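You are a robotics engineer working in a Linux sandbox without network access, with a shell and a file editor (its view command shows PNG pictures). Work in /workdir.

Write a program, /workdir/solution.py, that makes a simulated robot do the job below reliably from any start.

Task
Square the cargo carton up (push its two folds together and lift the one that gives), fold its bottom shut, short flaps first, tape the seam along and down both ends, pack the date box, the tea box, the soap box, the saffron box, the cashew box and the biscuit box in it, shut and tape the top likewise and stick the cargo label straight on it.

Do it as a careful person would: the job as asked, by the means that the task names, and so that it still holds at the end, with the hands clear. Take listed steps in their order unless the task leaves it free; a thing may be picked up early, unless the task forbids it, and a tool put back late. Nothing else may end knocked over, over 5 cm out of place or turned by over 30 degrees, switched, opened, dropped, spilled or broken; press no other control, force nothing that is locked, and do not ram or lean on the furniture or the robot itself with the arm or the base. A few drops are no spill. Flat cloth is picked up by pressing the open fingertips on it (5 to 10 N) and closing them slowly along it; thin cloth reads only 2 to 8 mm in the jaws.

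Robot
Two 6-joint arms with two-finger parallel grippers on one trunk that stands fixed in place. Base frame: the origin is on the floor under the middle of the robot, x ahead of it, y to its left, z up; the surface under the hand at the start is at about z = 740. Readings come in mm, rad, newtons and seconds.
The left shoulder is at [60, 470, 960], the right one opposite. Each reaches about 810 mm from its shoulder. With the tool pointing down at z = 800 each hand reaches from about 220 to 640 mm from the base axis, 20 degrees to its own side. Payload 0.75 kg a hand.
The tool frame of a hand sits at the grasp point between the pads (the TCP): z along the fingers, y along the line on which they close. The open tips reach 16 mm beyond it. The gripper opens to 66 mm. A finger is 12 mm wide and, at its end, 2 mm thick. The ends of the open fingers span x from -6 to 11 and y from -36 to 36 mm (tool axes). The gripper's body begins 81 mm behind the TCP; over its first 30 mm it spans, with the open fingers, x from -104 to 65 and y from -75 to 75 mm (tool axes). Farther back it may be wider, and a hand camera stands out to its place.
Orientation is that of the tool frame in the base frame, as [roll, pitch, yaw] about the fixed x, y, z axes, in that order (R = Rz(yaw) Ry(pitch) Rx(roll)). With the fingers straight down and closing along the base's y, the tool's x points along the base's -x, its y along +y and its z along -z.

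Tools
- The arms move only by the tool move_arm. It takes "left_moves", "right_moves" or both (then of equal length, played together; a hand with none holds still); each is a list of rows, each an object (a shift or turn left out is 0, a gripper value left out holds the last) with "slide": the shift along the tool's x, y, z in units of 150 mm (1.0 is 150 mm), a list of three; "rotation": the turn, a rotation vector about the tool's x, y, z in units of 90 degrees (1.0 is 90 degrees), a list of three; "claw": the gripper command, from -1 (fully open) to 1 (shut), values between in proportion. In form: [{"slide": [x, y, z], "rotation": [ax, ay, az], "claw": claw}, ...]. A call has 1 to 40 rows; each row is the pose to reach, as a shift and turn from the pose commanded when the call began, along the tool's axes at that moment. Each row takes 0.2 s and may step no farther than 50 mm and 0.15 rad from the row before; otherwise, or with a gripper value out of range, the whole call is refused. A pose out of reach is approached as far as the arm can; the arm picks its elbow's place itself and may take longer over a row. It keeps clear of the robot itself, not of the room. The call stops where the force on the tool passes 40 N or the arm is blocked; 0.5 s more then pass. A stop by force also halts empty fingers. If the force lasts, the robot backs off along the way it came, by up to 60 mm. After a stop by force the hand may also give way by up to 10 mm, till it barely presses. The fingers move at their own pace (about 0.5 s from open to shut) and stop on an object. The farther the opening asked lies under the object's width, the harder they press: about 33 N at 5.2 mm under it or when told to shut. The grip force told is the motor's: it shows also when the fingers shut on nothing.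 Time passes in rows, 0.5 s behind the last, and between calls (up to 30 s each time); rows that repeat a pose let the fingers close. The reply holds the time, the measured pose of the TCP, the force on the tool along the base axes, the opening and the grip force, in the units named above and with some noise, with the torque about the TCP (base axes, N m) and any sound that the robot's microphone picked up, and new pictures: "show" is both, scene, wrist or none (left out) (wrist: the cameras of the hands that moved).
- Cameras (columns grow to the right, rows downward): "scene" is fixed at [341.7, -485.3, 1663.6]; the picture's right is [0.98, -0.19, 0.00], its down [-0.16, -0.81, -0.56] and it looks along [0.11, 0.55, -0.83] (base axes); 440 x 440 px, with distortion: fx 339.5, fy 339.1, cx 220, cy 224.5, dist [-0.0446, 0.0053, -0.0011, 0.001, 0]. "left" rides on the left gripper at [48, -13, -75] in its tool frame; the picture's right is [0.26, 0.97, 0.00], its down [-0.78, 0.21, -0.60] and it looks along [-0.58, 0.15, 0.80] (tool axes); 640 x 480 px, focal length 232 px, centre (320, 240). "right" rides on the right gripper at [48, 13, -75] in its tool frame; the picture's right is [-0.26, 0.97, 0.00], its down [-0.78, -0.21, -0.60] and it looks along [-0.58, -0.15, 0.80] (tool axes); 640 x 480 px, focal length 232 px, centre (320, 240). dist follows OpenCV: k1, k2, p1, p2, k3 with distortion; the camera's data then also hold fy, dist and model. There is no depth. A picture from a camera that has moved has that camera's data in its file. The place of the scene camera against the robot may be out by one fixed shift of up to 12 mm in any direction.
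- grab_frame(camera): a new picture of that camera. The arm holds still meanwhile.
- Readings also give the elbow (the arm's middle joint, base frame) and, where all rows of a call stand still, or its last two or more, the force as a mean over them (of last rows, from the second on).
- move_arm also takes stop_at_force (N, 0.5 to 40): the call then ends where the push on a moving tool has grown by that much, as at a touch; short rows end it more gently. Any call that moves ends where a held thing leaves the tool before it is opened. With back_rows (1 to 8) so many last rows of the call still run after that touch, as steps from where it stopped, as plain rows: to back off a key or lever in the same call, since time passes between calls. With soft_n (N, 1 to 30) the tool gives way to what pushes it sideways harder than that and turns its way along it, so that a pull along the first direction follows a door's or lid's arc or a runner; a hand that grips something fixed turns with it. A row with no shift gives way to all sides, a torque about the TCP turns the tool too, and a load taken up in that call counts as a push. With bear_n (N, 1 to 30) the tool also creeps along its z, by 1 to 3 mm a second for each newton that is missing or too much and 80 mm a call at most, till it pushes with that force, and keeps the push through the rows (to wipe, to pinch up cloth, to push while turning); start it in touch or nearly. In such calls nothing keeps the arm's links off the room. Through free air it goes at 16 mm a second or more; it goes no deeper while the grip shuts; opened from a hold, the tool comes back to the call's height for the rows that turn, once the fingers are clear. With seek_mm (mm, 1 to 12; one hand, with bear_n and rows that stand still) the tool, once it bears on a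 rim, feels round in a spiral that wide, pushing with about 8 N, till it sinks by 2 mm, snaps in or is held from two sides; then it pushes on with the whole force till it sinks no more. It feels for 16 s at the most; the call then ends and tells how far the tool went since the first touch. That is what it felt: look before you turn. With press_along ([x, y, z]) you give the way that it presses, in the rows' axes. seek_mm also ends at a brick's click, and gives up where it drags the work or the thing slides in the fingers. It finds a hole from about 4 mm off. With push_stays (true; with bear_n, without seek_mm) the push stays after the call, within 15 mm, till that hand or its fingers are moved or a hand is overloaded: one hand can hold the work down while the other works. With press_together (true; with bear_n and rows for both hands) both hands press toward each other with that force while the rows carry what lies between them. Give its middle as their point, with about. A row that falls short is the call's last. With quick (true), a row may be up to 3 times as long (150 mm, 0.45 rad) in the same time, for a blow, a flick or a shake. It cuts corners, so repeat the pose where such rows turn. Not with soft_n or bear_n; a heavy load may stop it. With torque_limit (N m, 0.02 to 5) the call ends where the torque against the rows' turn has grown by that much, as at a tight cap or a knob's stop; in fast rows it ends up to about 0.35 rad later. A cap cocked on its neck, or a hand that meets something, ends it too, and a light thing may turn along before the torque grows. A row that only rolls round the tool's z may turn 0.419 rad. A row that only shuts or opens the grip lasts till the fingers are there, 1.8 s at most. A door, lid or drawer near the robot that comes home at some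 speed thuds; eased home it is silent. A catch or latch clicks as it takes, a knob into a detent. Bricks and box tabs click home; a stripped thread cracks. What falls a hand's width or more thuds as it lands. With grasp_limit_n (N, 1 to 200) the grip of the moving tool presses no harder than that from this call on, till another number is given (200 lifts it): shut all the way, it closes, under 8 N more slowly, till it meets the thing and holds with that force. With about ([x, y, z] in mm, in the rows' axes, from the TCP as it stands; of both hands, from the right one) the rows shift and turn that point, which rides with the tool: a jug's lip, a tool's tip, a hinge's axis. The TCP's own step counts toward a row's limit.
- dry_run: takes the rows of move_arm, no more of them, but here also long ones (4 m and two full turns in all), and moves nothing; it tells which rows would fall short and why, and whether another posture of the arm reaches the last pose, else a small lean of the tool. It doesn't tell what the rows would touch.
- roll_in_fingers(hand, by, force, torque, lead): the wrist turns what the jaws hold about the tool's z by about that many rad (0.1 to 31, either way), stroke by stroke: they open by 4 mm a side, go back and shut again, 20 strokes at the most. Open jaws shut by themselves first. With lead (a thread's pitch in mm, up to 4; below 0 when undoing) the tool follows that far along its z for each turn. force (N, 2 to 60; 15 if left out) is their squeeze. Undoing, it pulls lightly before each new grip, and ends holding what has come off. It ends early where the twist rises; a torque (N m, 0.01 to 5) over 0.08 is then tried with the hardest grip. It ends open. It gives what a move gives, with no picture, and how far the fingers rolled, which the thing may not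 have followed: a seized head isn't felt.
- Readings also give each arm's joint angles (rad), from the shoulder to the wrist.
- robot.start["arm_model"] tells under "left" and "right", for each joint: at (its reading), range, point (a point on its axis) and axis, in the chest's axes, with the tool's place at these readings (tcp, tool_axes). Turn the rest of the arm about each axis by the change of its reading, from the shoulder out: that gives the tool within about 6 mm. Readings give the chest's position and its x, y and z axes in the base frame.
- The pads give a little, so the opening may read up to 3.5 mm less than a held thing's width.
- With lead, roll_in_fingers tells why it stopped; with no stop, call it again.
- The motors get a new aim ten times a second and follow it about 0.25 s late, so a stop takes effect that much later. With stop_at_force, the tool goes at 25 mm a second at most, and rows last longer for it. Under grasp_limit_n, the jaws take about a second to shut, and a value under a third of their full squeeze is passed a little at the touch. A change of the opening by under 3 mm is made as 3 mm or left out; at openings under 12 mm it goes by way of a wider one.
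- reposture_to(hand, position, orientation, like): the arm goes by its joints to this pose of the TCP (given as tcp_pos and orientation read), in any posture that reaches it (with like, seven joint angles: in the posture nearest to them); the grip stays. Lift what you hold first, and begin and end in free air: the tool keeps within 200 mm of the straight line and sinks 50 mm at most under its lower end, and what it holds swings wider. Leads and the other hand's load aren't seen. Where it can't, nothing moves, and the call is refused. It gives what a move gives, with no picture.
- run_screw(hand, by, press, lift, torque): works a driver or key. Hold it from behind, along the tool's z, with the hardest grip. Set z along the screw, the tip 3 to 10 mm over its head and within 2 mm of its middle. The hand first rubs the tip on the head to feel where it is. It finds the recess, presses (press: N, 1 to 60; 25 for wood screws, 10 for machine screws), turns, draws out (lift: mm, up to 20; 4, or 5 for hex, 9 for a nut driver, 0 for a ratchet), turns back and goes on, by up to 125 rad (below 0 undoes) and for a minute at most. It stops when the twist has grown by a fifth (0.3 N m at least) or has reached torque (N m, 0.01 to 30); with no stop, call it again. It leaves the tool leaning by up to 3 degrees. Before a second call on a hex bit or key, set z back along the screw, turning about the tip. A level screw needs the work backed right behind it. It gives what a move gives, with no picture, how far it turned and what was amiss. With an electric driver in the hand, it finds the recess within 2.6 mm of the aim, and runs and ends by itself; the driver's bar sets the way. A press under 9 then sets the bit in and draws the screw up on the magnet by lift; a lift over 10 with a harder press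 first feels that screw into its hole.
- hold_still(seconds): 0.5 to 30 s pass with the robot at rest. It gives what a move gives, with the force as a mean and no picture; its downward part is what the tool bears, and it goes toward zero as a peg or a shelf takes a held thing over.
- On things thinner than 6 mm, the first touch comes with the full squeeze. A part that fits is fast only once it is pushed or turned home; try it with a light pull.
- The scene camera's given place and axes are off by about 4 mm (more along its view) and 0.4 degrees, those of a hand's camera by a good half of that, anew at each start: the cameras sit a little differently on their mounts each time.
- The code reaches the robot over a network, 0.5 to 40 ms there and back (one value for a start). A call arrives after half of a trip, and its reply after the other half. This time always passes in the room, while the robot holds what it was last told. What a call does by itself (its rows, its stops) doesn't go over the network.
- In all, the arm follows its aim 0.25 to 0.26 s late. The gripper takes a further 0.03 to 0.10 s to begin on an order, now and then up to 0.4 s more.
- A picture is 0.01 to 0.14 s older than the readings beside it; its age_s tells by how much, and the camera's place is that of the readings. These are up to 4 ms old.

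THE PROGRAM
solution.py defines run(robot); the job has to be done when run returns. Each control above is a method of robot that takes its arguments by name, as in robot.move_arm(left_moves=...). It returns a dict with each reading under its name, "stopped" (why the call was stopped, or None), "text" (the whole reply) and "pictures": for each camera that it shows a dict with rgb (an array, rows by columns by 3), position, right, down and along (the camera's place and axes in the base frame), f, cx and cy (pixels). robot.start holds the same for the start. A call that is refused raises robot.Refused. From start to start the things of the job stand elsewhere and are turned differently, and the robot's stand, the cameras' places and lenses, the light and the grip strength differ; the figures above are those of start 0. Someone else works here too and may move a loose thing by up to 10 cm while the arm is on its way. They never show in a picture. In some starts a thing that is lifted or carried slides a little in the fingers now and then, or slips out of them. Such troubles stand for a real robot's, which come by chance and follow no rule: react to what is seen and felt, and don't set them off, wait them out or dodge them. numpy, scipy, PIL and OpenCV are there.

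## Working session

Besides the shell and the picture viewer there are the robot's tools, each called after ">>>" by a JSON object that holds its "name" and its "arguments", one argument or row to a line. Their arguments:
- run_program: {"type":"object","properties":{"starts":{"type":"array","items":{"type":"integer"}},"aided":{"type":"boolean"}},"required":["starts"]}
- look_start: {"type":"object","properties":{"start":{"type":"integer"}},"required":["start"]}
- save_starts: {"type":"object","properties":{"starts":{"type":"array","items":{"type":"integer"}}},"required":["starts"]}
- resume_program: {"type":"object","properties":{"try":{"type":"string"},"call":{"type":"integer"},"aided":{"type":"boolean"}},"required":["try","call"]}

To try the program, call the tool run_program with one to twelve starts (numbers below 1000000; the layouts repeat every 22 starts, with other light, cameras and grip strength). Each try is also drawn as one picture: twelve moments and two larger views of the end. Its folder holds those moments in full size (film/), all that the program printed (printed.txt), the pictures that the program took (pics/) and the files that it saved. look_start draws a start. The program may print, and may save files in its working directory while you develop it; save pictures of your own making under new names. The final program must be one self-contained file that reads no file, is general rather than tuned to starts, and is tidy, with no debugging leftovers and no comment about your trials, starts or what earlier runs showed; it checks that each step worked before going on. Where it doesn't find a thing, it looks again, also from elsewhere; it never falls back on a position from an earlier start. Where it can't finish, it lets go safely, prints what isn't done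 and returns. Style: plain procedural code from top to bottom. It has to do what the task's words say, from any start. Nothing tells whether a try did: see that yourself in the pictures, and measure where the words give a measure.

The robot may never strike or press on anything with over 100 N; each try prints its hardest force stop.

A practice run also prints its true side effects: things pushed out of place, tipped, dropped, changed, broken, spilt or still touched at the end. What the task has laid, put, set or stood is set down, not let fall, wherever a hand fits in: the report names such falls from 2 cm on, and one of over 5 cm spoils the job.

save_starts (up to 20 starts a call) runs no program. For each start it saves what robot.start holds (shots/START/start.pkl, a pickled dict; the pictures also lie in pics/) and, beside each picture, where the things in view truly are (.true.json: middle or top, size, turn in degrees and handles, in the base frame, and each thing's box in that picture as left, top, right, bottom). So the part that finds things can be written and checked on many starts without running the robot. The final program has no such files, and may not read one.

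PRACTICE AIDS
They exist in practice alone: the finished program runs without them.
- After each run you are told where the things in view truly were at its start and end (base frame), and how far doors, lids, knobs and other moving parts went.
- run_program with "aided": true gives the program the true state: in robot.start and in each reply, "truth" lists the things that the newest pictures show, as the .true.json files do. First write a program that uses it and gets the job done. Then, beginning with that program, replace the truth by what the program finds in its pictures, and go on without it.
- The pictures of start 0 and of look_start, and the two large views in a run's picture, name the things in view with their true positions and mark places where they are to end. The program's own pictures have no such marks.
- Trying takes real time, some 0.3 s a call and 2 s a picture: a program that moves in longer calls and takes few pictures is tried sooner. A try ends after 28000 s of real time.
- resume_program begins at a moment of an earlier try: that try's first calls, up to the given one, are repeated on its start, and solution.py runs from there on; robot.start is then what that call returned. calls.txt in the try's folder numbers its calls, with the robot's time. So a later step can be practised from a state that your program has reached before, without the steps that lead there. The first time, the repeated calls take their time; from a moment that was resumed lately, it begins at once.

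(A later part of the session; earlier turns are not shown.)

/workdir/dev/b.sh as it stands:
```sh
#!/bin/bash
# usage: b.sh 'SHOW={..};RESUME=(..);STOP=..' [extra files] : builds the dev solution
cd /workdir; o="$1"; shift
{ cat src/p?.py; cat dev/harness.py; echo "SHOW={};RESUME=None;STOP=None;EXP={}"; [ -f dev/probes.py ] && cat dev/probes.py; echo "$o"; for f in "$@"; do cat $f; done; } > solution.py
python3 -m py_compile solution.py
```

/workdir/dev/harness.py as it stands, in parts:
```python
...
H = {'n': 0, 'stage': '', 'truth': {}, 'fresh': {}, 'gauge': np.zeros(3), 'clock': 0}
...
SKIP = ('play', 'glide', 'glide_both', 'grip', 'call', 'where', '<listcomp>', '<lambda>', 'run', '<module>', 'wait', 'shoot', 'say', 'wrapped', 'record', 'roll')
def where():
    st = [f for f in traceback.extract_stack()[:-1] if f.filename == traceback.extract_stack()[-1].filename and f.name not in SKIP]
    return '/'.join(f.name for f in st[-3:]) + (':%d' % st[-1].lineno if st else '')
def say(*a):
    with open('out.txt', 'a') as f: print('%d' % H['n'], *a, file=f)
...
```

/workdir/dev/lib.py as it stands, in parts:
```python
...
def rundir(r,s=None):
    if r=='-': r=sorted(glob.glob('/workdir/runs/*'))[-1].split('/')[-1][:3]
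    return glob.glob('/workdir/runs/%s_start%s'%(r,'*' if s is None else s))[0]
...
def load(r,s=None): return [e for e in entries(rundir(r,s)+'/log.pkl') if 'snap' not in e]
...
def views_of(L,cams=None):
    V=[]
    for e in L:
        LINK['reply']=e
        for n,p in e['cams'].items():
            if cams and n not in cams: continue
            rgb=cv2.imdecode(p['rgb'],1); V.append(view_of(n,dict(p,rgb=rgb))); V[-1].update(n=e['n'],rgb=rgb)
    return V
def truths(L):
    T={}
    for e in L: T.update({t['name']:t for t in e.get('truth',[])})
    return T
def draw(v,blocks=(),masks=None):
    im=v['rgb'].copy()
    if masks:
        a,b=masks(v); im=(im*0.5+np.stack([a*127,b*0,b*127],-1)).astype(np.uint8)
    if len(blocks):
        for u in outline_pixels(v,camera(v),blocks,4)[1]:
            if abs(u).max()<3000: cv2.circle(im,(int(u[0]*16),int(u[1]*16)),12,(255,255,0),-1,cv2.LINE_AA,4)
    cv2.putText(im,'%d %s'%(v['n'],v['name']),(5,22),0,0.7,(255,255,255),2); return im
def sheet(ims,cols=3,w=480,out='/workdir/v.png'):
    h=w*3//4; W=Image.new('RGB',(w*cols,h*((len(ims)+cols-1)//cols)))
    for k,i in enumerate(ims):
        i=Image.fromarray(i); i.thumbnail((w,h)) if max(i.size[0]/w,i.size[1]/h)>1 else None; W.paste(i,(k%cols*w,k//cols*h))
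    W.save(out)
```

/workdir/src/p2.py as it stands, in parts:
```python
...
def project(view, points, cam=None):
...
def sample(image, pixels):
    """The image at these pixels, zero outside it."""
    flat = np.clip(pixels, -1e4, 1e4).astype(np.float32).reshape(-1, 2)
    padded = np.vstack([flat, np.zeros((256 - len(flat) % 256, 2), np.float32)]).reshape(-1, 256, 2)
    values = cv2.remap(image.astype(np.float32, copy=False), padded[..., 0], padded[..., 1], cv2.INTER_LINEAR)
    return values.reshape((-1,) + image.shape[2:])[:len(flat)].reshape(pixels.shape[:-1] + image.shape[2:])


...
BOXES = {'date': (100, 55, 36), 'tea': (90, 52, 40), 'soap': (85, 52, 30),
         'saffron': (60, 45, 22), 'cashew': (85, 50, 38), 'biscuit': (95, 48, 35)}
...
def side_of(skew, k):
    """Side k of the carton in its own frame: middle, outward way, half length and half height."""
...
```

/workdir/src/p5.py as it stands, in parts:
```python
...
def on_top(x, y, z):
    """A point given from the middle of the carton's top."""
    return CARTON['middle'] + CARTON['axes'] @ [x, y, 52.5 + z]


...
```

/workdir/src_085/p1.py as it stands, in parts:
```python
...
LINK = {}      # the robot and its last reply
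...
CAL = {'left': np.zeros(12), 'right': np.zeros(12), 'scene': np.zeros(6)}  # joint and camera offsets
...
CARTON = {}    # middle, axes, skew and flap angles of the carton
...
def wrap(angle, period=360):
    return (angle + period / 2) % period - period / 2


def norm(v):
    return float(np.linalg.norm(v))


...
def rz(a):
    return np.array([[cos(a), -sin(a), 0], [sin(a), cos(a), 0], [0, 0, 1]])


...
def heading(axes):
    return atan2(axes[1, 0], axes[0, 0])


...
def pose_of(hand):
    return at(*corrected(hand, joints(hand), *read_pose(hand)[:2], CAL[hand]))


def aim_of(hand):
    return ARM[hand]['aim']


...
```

```bash
cd /workdir; cat > dev/x2.py <<'E'
_play = play
def play(paths, gaps=None, free=False, **o):
    if 'fold_second_long_flap' in where() and len(paths) == 2 and len(paths['right']) == 31:
        for a, b in ((0, 8), (8, 13), (13, 16), (16, 19), (19, 22), (22, 26), (26, 31)):
            ok = _play({h: p[a:b] for h, p in paths.items()}, {h: g[a:b] for h, g in gaps.items()})
            p, R, _ = pose_of('right'); T = H['truth']; t = T['cargo carton']
            ax = rz(heading(CARTON['axes']) + wrap(t['yaw'] - heading(CARTON['axes']), 180))
            mid = min((np.array(t['centre']) - H['gauge'] - ax @ side_of(0, k)[0] for k in (1, 3)), key=lambda m: norm(m - CARTON['middle']))
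            say('a', 3 * (b - 1), 'miss', ((p - aim_of('right')[0]) @ ax).round(), 'tips', *[((p + R @ [2, y, 16] - mid) @ ax - [0, 0, 52.5]).round() for y in (34, -33)], 'F', (np.array(LINK['reply']['right_wrist_force']) @ ax).round(),
                'carton', ((mid - CARTON['middle']) @ ax).round(), '%.0f' % wrap(t['yaw'] - heading(CARTON['axes']), 180), [round(x['now']) for n, x in T.items() if n.endswith(('front bottom flap', 'back bottom flap'))])
            if not ok: return False
        return True
    return _play(paths, gaps, free, **o)
SKIP += ('play',)
E
dev/b.sh "STOP='tape1';SHOW={'fold_second':'scene'}" dev/x2.py
```

```text
(no output)
```

>>> {"name": "run_program", "arguments": {
  "starts": [19,12,7],
  "aided": true
}}

```text
start 19: the program ran to its end; ended at 312 s after 150 calls; force stops 0; side effects: none; picture: runs/087_start19/film.png
truly, at the start (base frame, mm): cargo carton middle [431.0, 49.0, 742.0], turned -86.0 degrees; date box middle [582.0, 430.0, 758.0], turned 165.0 degrees; cargo carton inside top [387.0, 46.0, 828.0], turned -86.0 degrees; tea box middle [388.0, 330.0, 760.0], turned 153.0 degrees; soap box middle [521.0, 283.0, 755.0], turned -1.0 degrees; saffron box middle [428.0, 425.0, 751.0], turned 74.0 degrees; cashew box middle [697.0, 258.0, 759.0], turned 9.0 degrees; biscuit box middle [639.0, 337.0, 757.0], turned 15.0 degrees; cargo label middle [377.0, -334.0, 815.0], turned -95.0 degrees; cargo carton front bottom flap middle [338.0, 42.0, 742.0], turned to 0.0 degrees (shut 90.0, open 0.0); cargo carton left bottom flap middle [339.0, 78.0, 749.0], turned to 0.0 degrees (shut 90.0, open 0.0); cargo carton back bottom flap middle [350.0, -127.0, 752.0], turned to 0.0 degrees (shut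 90.0, open 0.0); cargo carton left wall middle [429.0, 84.0, 749.0], turned to 2.0 degrees (shut 90.0, open 0.0); cargo carton back wall middle [444.0, -120.0, 752.0], turned to 178.0 degrees (shut 90.0, open 0.0); cargo carton left top flap middle [518.0, 91.0, 749.0], turned to 0.0 degrees (shut 90.0, open 0.0); cargo carton front top flap middle [525.0, 56.0, 742.0], turned to 0.0 degrees (shut 90.0, open 0.0)
truly, at the end (base frame, mm): cargo carton middle [340.0, -114.0, 876.0], turned -34.0 degrees; date box middle [582.0, 430.0, 758.0], turned 165.0 degrees; tea box middle [388.0, 330.0, 760.0], turned 153.0 degrees; soap box middle [521.0, 283.0, 755.0], turned -1.0 degrees; saffron box middle [428.0, 425.0, 751.0], turned 74.0 degrees; cashew box middle [697.0, 258.0, 759.0], turned 9.0 degrees; biscuit box middle [639.0, 337.0, 757.0], turned 15.0 degrees; cargo label middle [377.0, -334.0, 815.0], turned -95.0 degrees; cargo carton front bottom flap middle [359.0, -85.0, 953.0], turned to 53.0 degrees (shut 90.0, open 0.0); cargo carton back bottom flap middle [421.0, -1.0, 953.0], turned to 53.0 degrees (shut 90.0, open 0.0); cargo carton left bottom flap middle [324.0, 0.0, 924.0], turned to 88.7 degrees (shut 90.0, open 0.0); cargo carton left wall middle [289.0, 25.0, 876.0], turned to 88.3 degrees (shut 90.0, open 0.0); cargo carton back wall middle [441.0, 28.0, 876.0], turned to 91.7 degrees (shut 90.0, open 0.0); cargo carton right bottom flap middle [456.0, -86.0, 924.0], turned to 88.8 degrees (shut 90.0, open 0.0); cargo carton front top flap middle [340.0, -114.0, 783.0], turned to -0.9 degrees (shut 90.0, open 0.0); cargo carton left top flap middle [289.0, 25.0, 787.0], turned to 0.0 degrees (shut 90.0, open 0.0)
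truly, parts that move: cargo carton front bottom flap turns from 90 (shut) to 0 (open) degrees: 0 at the start, -1.5 to 90.3 on the way, 53 at the end; cargo carton left bottom flap turns from 90 (shut) to 0 (open) degrees: 0 at the start, 0 to 106.5 on the way, 88.7 at the end; cargo carton back bottom flap turns from 90 (shut) to 0 (open) degrees: 0 at the start, -2.5 to 90.3 on the way, 53 at the end; cargo carton left wall turns from 90 (shut) to 0 (open) degrees: 2 at the start, 2 to 135 on the way, 88.3 at the end; cargo carton back wall turns from 90 (shut) to 0 (open) degrees: 178 at the start, 45 to 178 on the way, 91.7 at the end; cargo carton left top flap turns from 90 (shut) to 0 (open) degrees: 0 at the start, 0 to 0 on the way, 0 at the end; cargo carton front top flap turns from 90 (shut) to 0 (open) degrees: 0 at the start, -2.2 to 2.6 on the way, -0.9 at the end; cargo carton right bottom flap turns from 90 (shut) to 0 (open) degrees: -0 at the start, -0 to 111.5 on the way, 88.8 at the end

start 12: the program ran to its end; ended at 321 s after 162 calls; force stops 0; side effects: none; picture: runs/087_start12/film.png
truly, at the start (base frame, mm): cargo carton middle [376.0, 77.0, 742.0], turned -76.0 degrees; date box middle [337.0, 308.0, 758.0], turned -19.0 degrees; cargo carton inside top [333.0, 66.0, 828.0], turned -76.0 degrees; tea box middle [338.0, 442.0, 760.0], turned -9.0 degrees; soap box middle [393.0, 540.0, 755.0], turned -132.0 degrees; saffron box middle [554.0, 480.0, 751.0], turned -97.0 degrees; cashew box middle [465.0, 319.0, 759.0], turned -86.0 degrees; biscuit box middle [614.0, 360.0, 757.0], turned 22.0 degrees; cargo label middle [321.0, -319.0, 815.0], turned -60.0 degrees; cargo carton front bottom flap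 middle [285.0, 53.0, 742.0], turned to 0.0 degrees (shut 90.0, open 0.0); cargo carton left bottom flap middle [280.0, 88.0, 749.0], turned to 0.0 degrees (shut 90.0, open 0.0); cargo carton left wall middle [367.0, 111.0, 749.0], turned to 2.0 degrees (shut 90.0, open 0.0); cargo carton back bottom flap middle [327.0, -111.0, 752.0], turned to 0.0 degrees (shut 90.0, open 0.0); cargo carton back wall middle [418.0, -88.0, 752.0], turned to 178.0 degrees (shut 90.0, open 0.0); cargo carton left top flap middle [454.0, 133.0, 749.0], turned to 0.0 degrees (shut 90.0, open 0.0); cargo carton front top flap middle [467.0, 100.0, 742.0], turned to 0.0 degrees (shut 90.0, open 0.0)
truly, at the end (base frame, mm): cargo carton middle [356.0, -111.0, 876.0], turned -34.0 degrees; date box middle [337.0, 308.0, 758.0], turned -19.0 degrees; tea box middle [338.0, 442.0, 760.0], turned -9.0 degrees; soap box middle [393.0, 540.0, 755.0], turned -132.0 degrees; saffron box middle [554.0, 480.0, 751.0], turned -97.0 degrees; cashew box middle [465.0, 319.0, 759.0], turned -86.0 degrees; biscuit box middle [614.0, 360.0, 757.0], turned 22.0 degrees; cargo label middle [321.0, -319.0, 815.0], turned -60.0 degrees; cargo carton front bottom flap middle [375.0, -83.0, 953.0], turned to 53.1 degrees (shut 90.0, open 0.0); cargo carton back bottom flap middle [439.0, 0.0, 953.0], turned to 53.1 degrees (shut 90.0, open 0.0); cargo carton left bottom flap middle [341.0, 2.0, 924.0], turned to 88.9 degrees (shut 90.0, open 0.0); cargo carton back wall middle [458.0, 29.0, 876.0], turned to 92.1 degrees (shut 90.0, open 0.0); cargo carton left wall middle [306.0, 27.0, 876.0], turned to 87.9 degrees (shut 90.0, open 0.0); cargo carton right bottom flap middle [473.0, -84.0, 924.0], turned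 to 88.9 degrees (shut 90.0, open 0.0); cargo carton front top flap middle [356.0, -110.0, 783.0], turned to 1.5 degrees (shut 90.0, open 0.0); cargo carton left top flap middle [306.0, 27.0, 787.0], turned to 0.0 degrees (shut 90.0, open 0.0)
truly, parts that move: cargo carton front bottom flap turns from 90 (shut) to 0 (open) degrees: 0 at the start, -1.4 to 90.3 on the way, 53.1 at the end; cargo carton left bottom flap turns from 90 (shut) to 0 (open) degrees: 0 at the start, 0 to 113.7 on the way, 88.9 at the end; cargo carton left wall turns from 90 (shut) to 0 (open) degrees: 2 at the start, 2 to 135 on the way, 87.9 at the end; cargo carton back bottom flap turns from 90 (shut) to 0 (open) degrees: 0 at the start, -2.9 to 90.3 on the way, 53.1 at the end; cargo carton back wall turns from 90 (shut) to 0 (open) degrees: 178 at the start, 45 to 178 on the way, 92.1 at the end; cargo carton left top flap turns from 90 (shut) to 0 (open) degrees: 0 at the start, 0 to 0 on the way, 0 at the end; cargo carton front top flap turns from 90 (shut) to 0 (open) degrees: 0 at the start, 0 to 4 on the way, 1.5 at the end; cargo carton right wall turns from 90 (shut) to 0 (open) degrees: 2 at the start, 2 to 135 on the way, 87.7 at the end

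start 7: the program ran to its end; ended at 311 s after 147 calls; force stops 0; side effects: none; picture: runs/087_start7/film.png
truly, at the start (base frame, mm): cargo carton middle [370.0, 135.0, 742.0], turned -90.0 degrees; date box middle [290.0, 411.0, 758.0], turned -66.0 degrees; cargo carton inside top [325.0, 135.0, 828.0], turned -90.0 degrees; tea box middle [267.0, 519.0, 760.0], turned -13.0 degrees; soap box middle [424.0, 399.0, 755.0], turned 39.0 degrees; saffron box middle [404.0, 505.0, 751.0], turned 114.0 degrees; cashew box middle [531.0, 314.0, 759.0], turned 1.0 degrees; biscuit box middle [526.0, 511.0, 757.0], turned 32.0 degrees; cargo label middle [270.0, -265.0, 815.0], turned -90.0 degrees; cargo carton back bottom flap middle [276.0, -35.0, 752.0], turned to 0.0 degrees (shut 90.0, open 0.0); cargo carton back wall middle [370.0, -35.0, 752.0], turned to 178.0 degrees (shut 90.0, open 0.0); cargo carton front bottom flap middle [276.0, 135.0, 742.0], turned to 0.0 degrees (shut 90.0, open 0.0); cargo carton left bottom flap middle [280.0, 170.0, 749.0], turned to 0.0 degrees (shut 90.0, open 0.0); cargo carton left wall middle [370.0, 170.0, 749.0], turned to 2.0 degrees (shut 90.0, open 0.0); cargo carton back top flap middle [464.0, -35.0, 752.0], turned to 0.0 degrees (shut 90.0, open 0.0); cargo carton front top flap middle [464.0, 135.0, 742.0], turned to 0.0 degrees (shut 90.0, open 0.0)
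truly, at the end (base frame, mm): cargo carton middle [341.0, -97.0, 876.0], turned -31.0 degrees; date box middle [290.0, 411.0, 758.0], turned -66.0 degrees; tea box middle [267.0, 519.0, 760.0], turned -13.0 degrees; soap box middle [424.0, 399.0, 755.0], turned 39.0 degrees; saffron box middle [404.0, 505.0, 751.0], turned 114.0 degrees; cashew box middle [531.0, 314.0, 759.0], turned 1.0 degrees; biscuit box middle [526.0, 511.0, 757.0], turned 32.0 degrees; cargo label middle [270.0, -265.0, 815.0], turned -90.0 degrees; cargo carton front bottom flap middle [359.0, -67.0, 953.0], turned to 53.1 degrees (shut 90.0, open 0.0); cargo carton back bottom flap middle [419.0, 19.0, 953.0], turned to 53.1 degrees (shut 90.0, open 0.0); cargo carton left bottom flap middle [321.0, 15.0, 924.0], turned to 88.9 degrees (shut 90.0, open 0.0); cargo carton back wall middle [437.0, 48.0, 876.0], turned to 92.2 degrees (shut 90.0, open 0.0); cargo carton left wall middle [285.0, 39.0, 876.0], turned to 87.8 degrees (shut 90.0, open 0.0); cargo carton right bottom flap middle [457.0, -64.0, 924.0], turned to 88.9 degrees (shut 90.0, open 0.0); cargo carton front top flap middle [342.0, -96.0, 783.0], turned to 1.6 degrees (shut 90.0, open 0.0); cargo carton left top flap middle [285.0, 39.0, 787.0], turned to -0.0 degrees (shut 90.0, open 0.0)
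truly, parts that move: cargo carton back bottom flap turns from 90 (shut) to 0 (open) degrees: 0 at the start, -2.5 to 90.3 on the way, 53.1 at the end; cargo carton back wall turns from 90 (shut) to 0 (open) degrees: 178 at the start, 45 to 178 on the way, 92.2 at the end; cargo carton front bottom flap turns from 90 (shut) to 0 (open) degrees: 0 at the start, -1.5 to 90.3 on the way, 53.1 at the end; cargo carton left bottom flap turns from 90 (shut) to 0 (open) degrees: 0 at the start, 0 to 109.2 on the way, 88.9 at the end; cargo carton left wall turns from 90 (shut) to 0 (open) degrees: 2 at the start, 2 to 135 on the way, 87.8 at the end; cargo carton back top flap turns from 90 (shut) to 0 (open) degrees: 0 at the start, -2.6 to 0.1 on the way, -0.4 at the end; cargo carton front top flap turns from 90 (shut) to 0 (open) degrees: 0 at the start, 0 to 3.7 on the way, 1.6 at the end; cargo carton left top flap turns from 90 (shut) to 0 (open) degrees: 0 at the start, 0 to 0 on the way, -0 at the end
```

```bash
cd /workdir; for s in 19 12 7; do echo $s; grep -E " a [0-9]|see fold_second|!!" runs/087_start$s/out.txt | sed 's/\.//g; s/  */ /g' | cut -c1-170; done
```

```text
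19
122 !! shut_flaps/trap_short_flaps:1274 stopped in row 13 (left hand): the held thing left the tool; the commanded pose is now the measured one 
128 see fold_second_long_flap [3862 -338 8768] 145 skew 2 [90 -2 90 38] moved 6 err [ 08 -08 08] -03 true wall [882] tilt 90 lb88 bb35 rb88
131 a 21 miss [-1 -2 1] tips [86 63 55] [ 88 119 18] F [ 0 10 1] carton [-1 1 -1] 1 [30, 36]
132 a 36 miss [-1 -2 0] tips [86 51 46] [ 88 107 9] F [1 8 2] carton [-1 1 -1] 1 [45, 36]
133 a 45 miss [-0 -1 -2] tips [87 43 37] [ 88 100 1] F [1 6 3] carton [-1 3 0] 1 [55, 25]
134 a 54 miss [ 0 0 -2] tips [87 38 30] [88 95 -6] F [1 6 5] carton [-1 4 0] 1 [63, 19]
135 a 63 miss [1 0 2] tips [87 38 26] [89 95 -9] F [-0 7 9] carton [-1 0 0] 1 [66, 19]
136 a 75 miss [ 1 -1 2] tips [88 37 17] [ 89 95 -18] F [-0 3 9] carton [-1 -4 -1] 1 [76, 18]
137 a 90 miss [2 2 1] tips [88 37 1] [ 89 95 -33] F [-2 2 19] carton [ 0 -3 0] 1 [90, 18]
12
134 !! shut_flaps/trap_short_flaps:1274 stopped in row 13 (left hand): the held thing left the tool; the commanded pose is now the measured one 
140 see fold_second_long_flap [404 -415 8768] 144 skew 1 [90 5 90 39] moved 7 err [23 39 08] -17 true wall [877] tilt 90 lb89 bb36 rb89
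143 a 21 miss [-1 -2 1] tips [87 58 55] [ 88 114 18] F [-0 10 2] carton [-0 5 -1] 2 [28, 35]
144 a 36 miss [-1 -2 0] tips [87 45 46] [ 89 101 9] F [-1 8 3] carton [-1 6 -1] 2 [43, 35]
145 a 45 miss [-0 -1 -2] tips [87 37 38] [89 94 2] F [-1 5 4] carton [-1 8 -1] 2 [53, 24]
146 a 54 miss [-0 -1 -2] tips [87 32 30] [89 89 -5] F [-1 6 4] carton [-1 8 -1] 2 [61, 18]
147 a 63 miss [ 0 -0 0] tips [87 31 25] [ 89 88 -10] F [0 6 9] carton [-1 6 -1] 2 [66, 17]
148 a 75 miss [ 1 0 -3] tips [87 30 11] [ 89 87 -23] F [0 4 8] carton [-1 4 -1] 2 [79, 17]
149 a 90 miss [ 1 1 -1] tips [88 30 0] [ 89 87 -34] F [-3 -1 18] carton [-1 4 -1] 2 [90, 17]
7
125 see fold_second_long_flap [4005 -284 8768] 147 skew 2 [90 -4 90 40] moved 2 err [-07 32 08] -05 true wall [877] tilt 90 bb36 lb96 rb95
128 a 21 miss [-4 -2 -0] tips [83 63 54] [ 84 119 17] F [-1 10 1] carton [-2 1 -1] 0 [37, 28]
129 a 36 miss [-4 -2 -0] tips [83 50 45] [ 84 106 9] F [0 8 4] carton [-1 3 -1] 0 [37, 42]
130 a 45 miss [-3 -1 -1] tips [84 44 37] [ 84 100 2] F [-0 7 5] carton [-2 4 0] 0 [28, 50]
131 a 54 miss [-1 -1 -1] tips [84 37 30] [85 94 -6] F [0 5 5] carton [1 3 1] 1 [19, 59]
132 a 63 miss [-3 -1 -1] tips [82 35 24] [ 84 92 -11] F [-2 5 7] carton [ 1 2 -1] 1 [19, 67]
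133 a 75 miss [-2 -1 -1] tips [83 34 14] [ 85 91 -21] F [-1 3 10] carton [-0 -1 -1] 1 [19, 76]
134 a 90 miss [-2 1 -1] tips [83 34 -0] [ 85 92 -34] F [-1 -0 19] carton [-0 -1 -1] 1 [19, 90]
```

```bash
cd /workdir; cat > dev/t19.py <<'E'
import sys; exec(open('/workdir/dev/lib.py').read())
ims=[]
for s in (2,5,7,10,11,15):
    L=load('086',s); V=views_of([e for e in L if 'box_drops' in e['tag'] and e['cams']][-2:-1])
    for v in V: v['name']+=' s%d'%s; ims.append(draw(v))
sheet(ims,3,640)
E
python3 dev/t19.py
```

```text
(no output)
```

View /workdir/v.png

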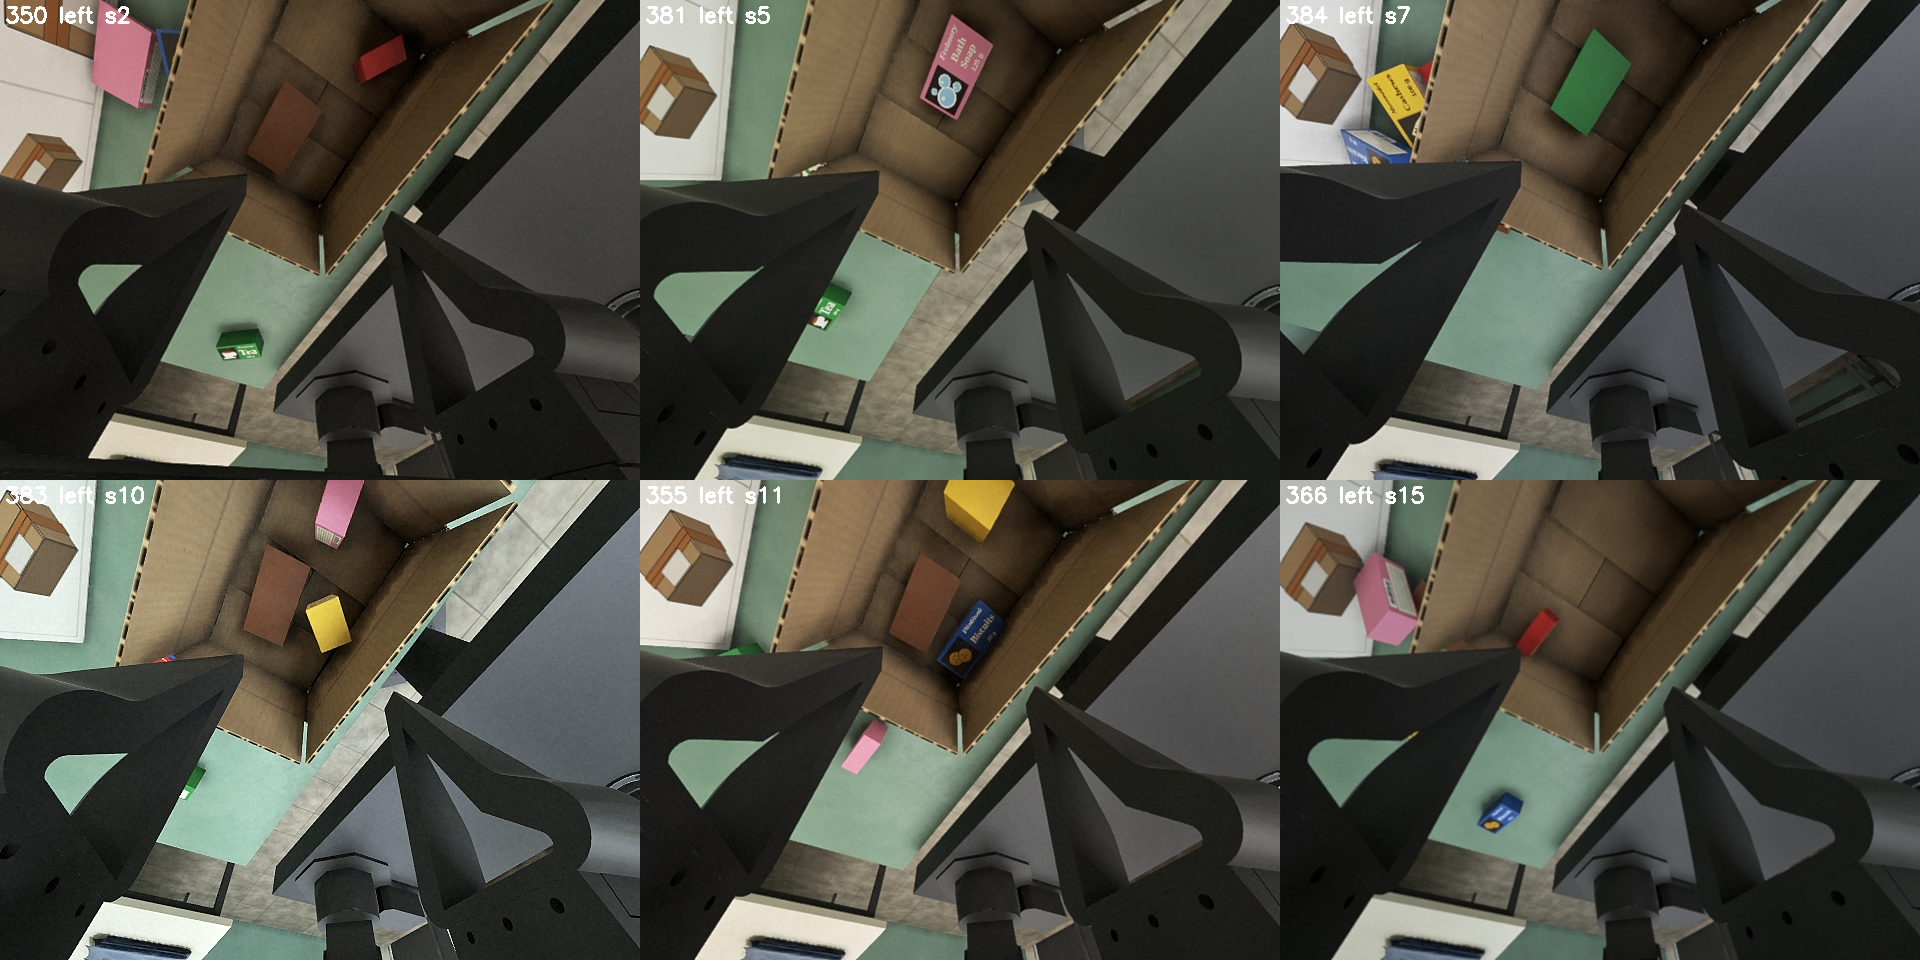

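```bash
cd /workdir
cat > dev/t20.py <<'E'
import sys; exec(open('/workdir/dev/lib.py').read())
for s in (2,5,6,7,10,11,15,17):
    L=load('086',s); out=open(rundir('086',s)+'/out.txt').read(); g=np.array([float(x) for x in out.split('gauge [')[1].split(']')[0].split()])
    E=[e for e in L if 'box_drops' in e['tag'] and e['cams']][-2]; CAL.update(E['cal']); CARTON.update(E['carton']); views_of([e for e in L if e['cams'] and e['n']<60]); v=views_of([E])[0]; T=truths([e for e in L if e['n']<=E['n']])
    def st(P):
        p=project(v,np.array(P)); h,sa,l=(sample(v[k],p) for k in ('hue','sat','light')); return 'h%s s%s l%s'%(np.percentile(h,[10,50,90]).round().astype(int),np.percentile(sa*100,[10,50,90]).round().astype(int),np.percentile(l,[10,50]).round().astype(int))
    o=['floor '+st([on_top(x,y,-97) for x in range(-100,101,10) for y in range(-70,71,10)]),'wall '+st([on_top(x,y,z) for x in range(-60,101,10) for y in (-84,84) for z in (-80,-50,-20)])]
    for n in BOXES:
        t=T[n+' box']; c=np.array(t['centre'])-g
        if np.all(np.abs((c-on_top(0,0,0))@CARTON['axes'])[:2]<[120,85]): o.append(n+' '+st([np.r_[c[:2]+[x,y],t['foot_top_z'][1]] for x in range(-9,10,3) for y in range(-9,10,3)]))
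    print(s,' | '.join(o))
E
python3 dev/t20.py
```

```text
2 floor h[36 58 62] s[31 39 54] l[28 55] | wall h[55 59 62] s[30 38 54] l[20 57] | date h[36 39 41] s[48 50 51] l[65 67] | saffron h[5 6 8] s[100 104 110] l[74 90]
5 floor h[-16  57  59] s[30 35 50] l[33 63] | wall h[55 58 60] s[31 40 54] l[26 58] | soap h[-62 -19   1] s[12 48 54] l[ 40 141]
6 floor h[39 59 63] s[32 40 52] l[29 59] | wall h[55 60 64] s[28 44 57] l[30 54] | date h[37 39 41] s[49 51 53] l[69 72]
7 floor h[ 56  60 140] s[31 39 84] l[29 57] | wall h[56 59 63] s[29 39 54] l[22 61] | tea h[139 140 140] s[85 87 89] l[92 95]
10 floor h[39 59 72] s[34 45 73] l[22 48] | wall h[59 63 66] s[27 41 56] l[38 55] | date h[38 40 42] s[45 46 47] l[79 82] | soap h[-18 -16   0] s[ 0 49 53] l[  0 127] | cashew h[80 82 83] s[ 97  99 100] l[134 146]
11 floor h[ 0 57 68] s[27 40 82] l[27 56] | wall h[ 0 59 61] s[29 33 51] l[16 61] | date h[37 39 40] s[48 50 51] l[73 75] | cashew h[ 0 81 82] s[  0 101 104] l[  0 154] | biscuit h[-133 -121   65] s[ 9 33 71] l[17 38]
15 floor h[54 58 60] s[32 37 52] l[32 67] | wall h[56 58 61] s[30 40 56] l[26 59] | saffron h[5 5 9] s[107 119 121] l[ 97 110]
17 floor h[-22  58  61] s[31 35 47] l[35 74] | wall h[ 0 55 60] s[28 47 53] l[38 68] | soap h[-24 -23 -22] s[42 44 46] l[154 159]
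```

```bash
cd /workdir; ls; wc -l src/*
```

```text
__pycache__
dev
m1.png
m2.png
pics
runs
shots
solution.py
src
src_085
start0
v.png
  472 src/p1.py
  354 src/p2.py
  172 src/p3.py
  190 src/p4.py
  136 src/p5.py
  176 src/p6.py
  158 src/p7.py
  111 src/p8.py
   36 src/p9.py
 1805 total
```

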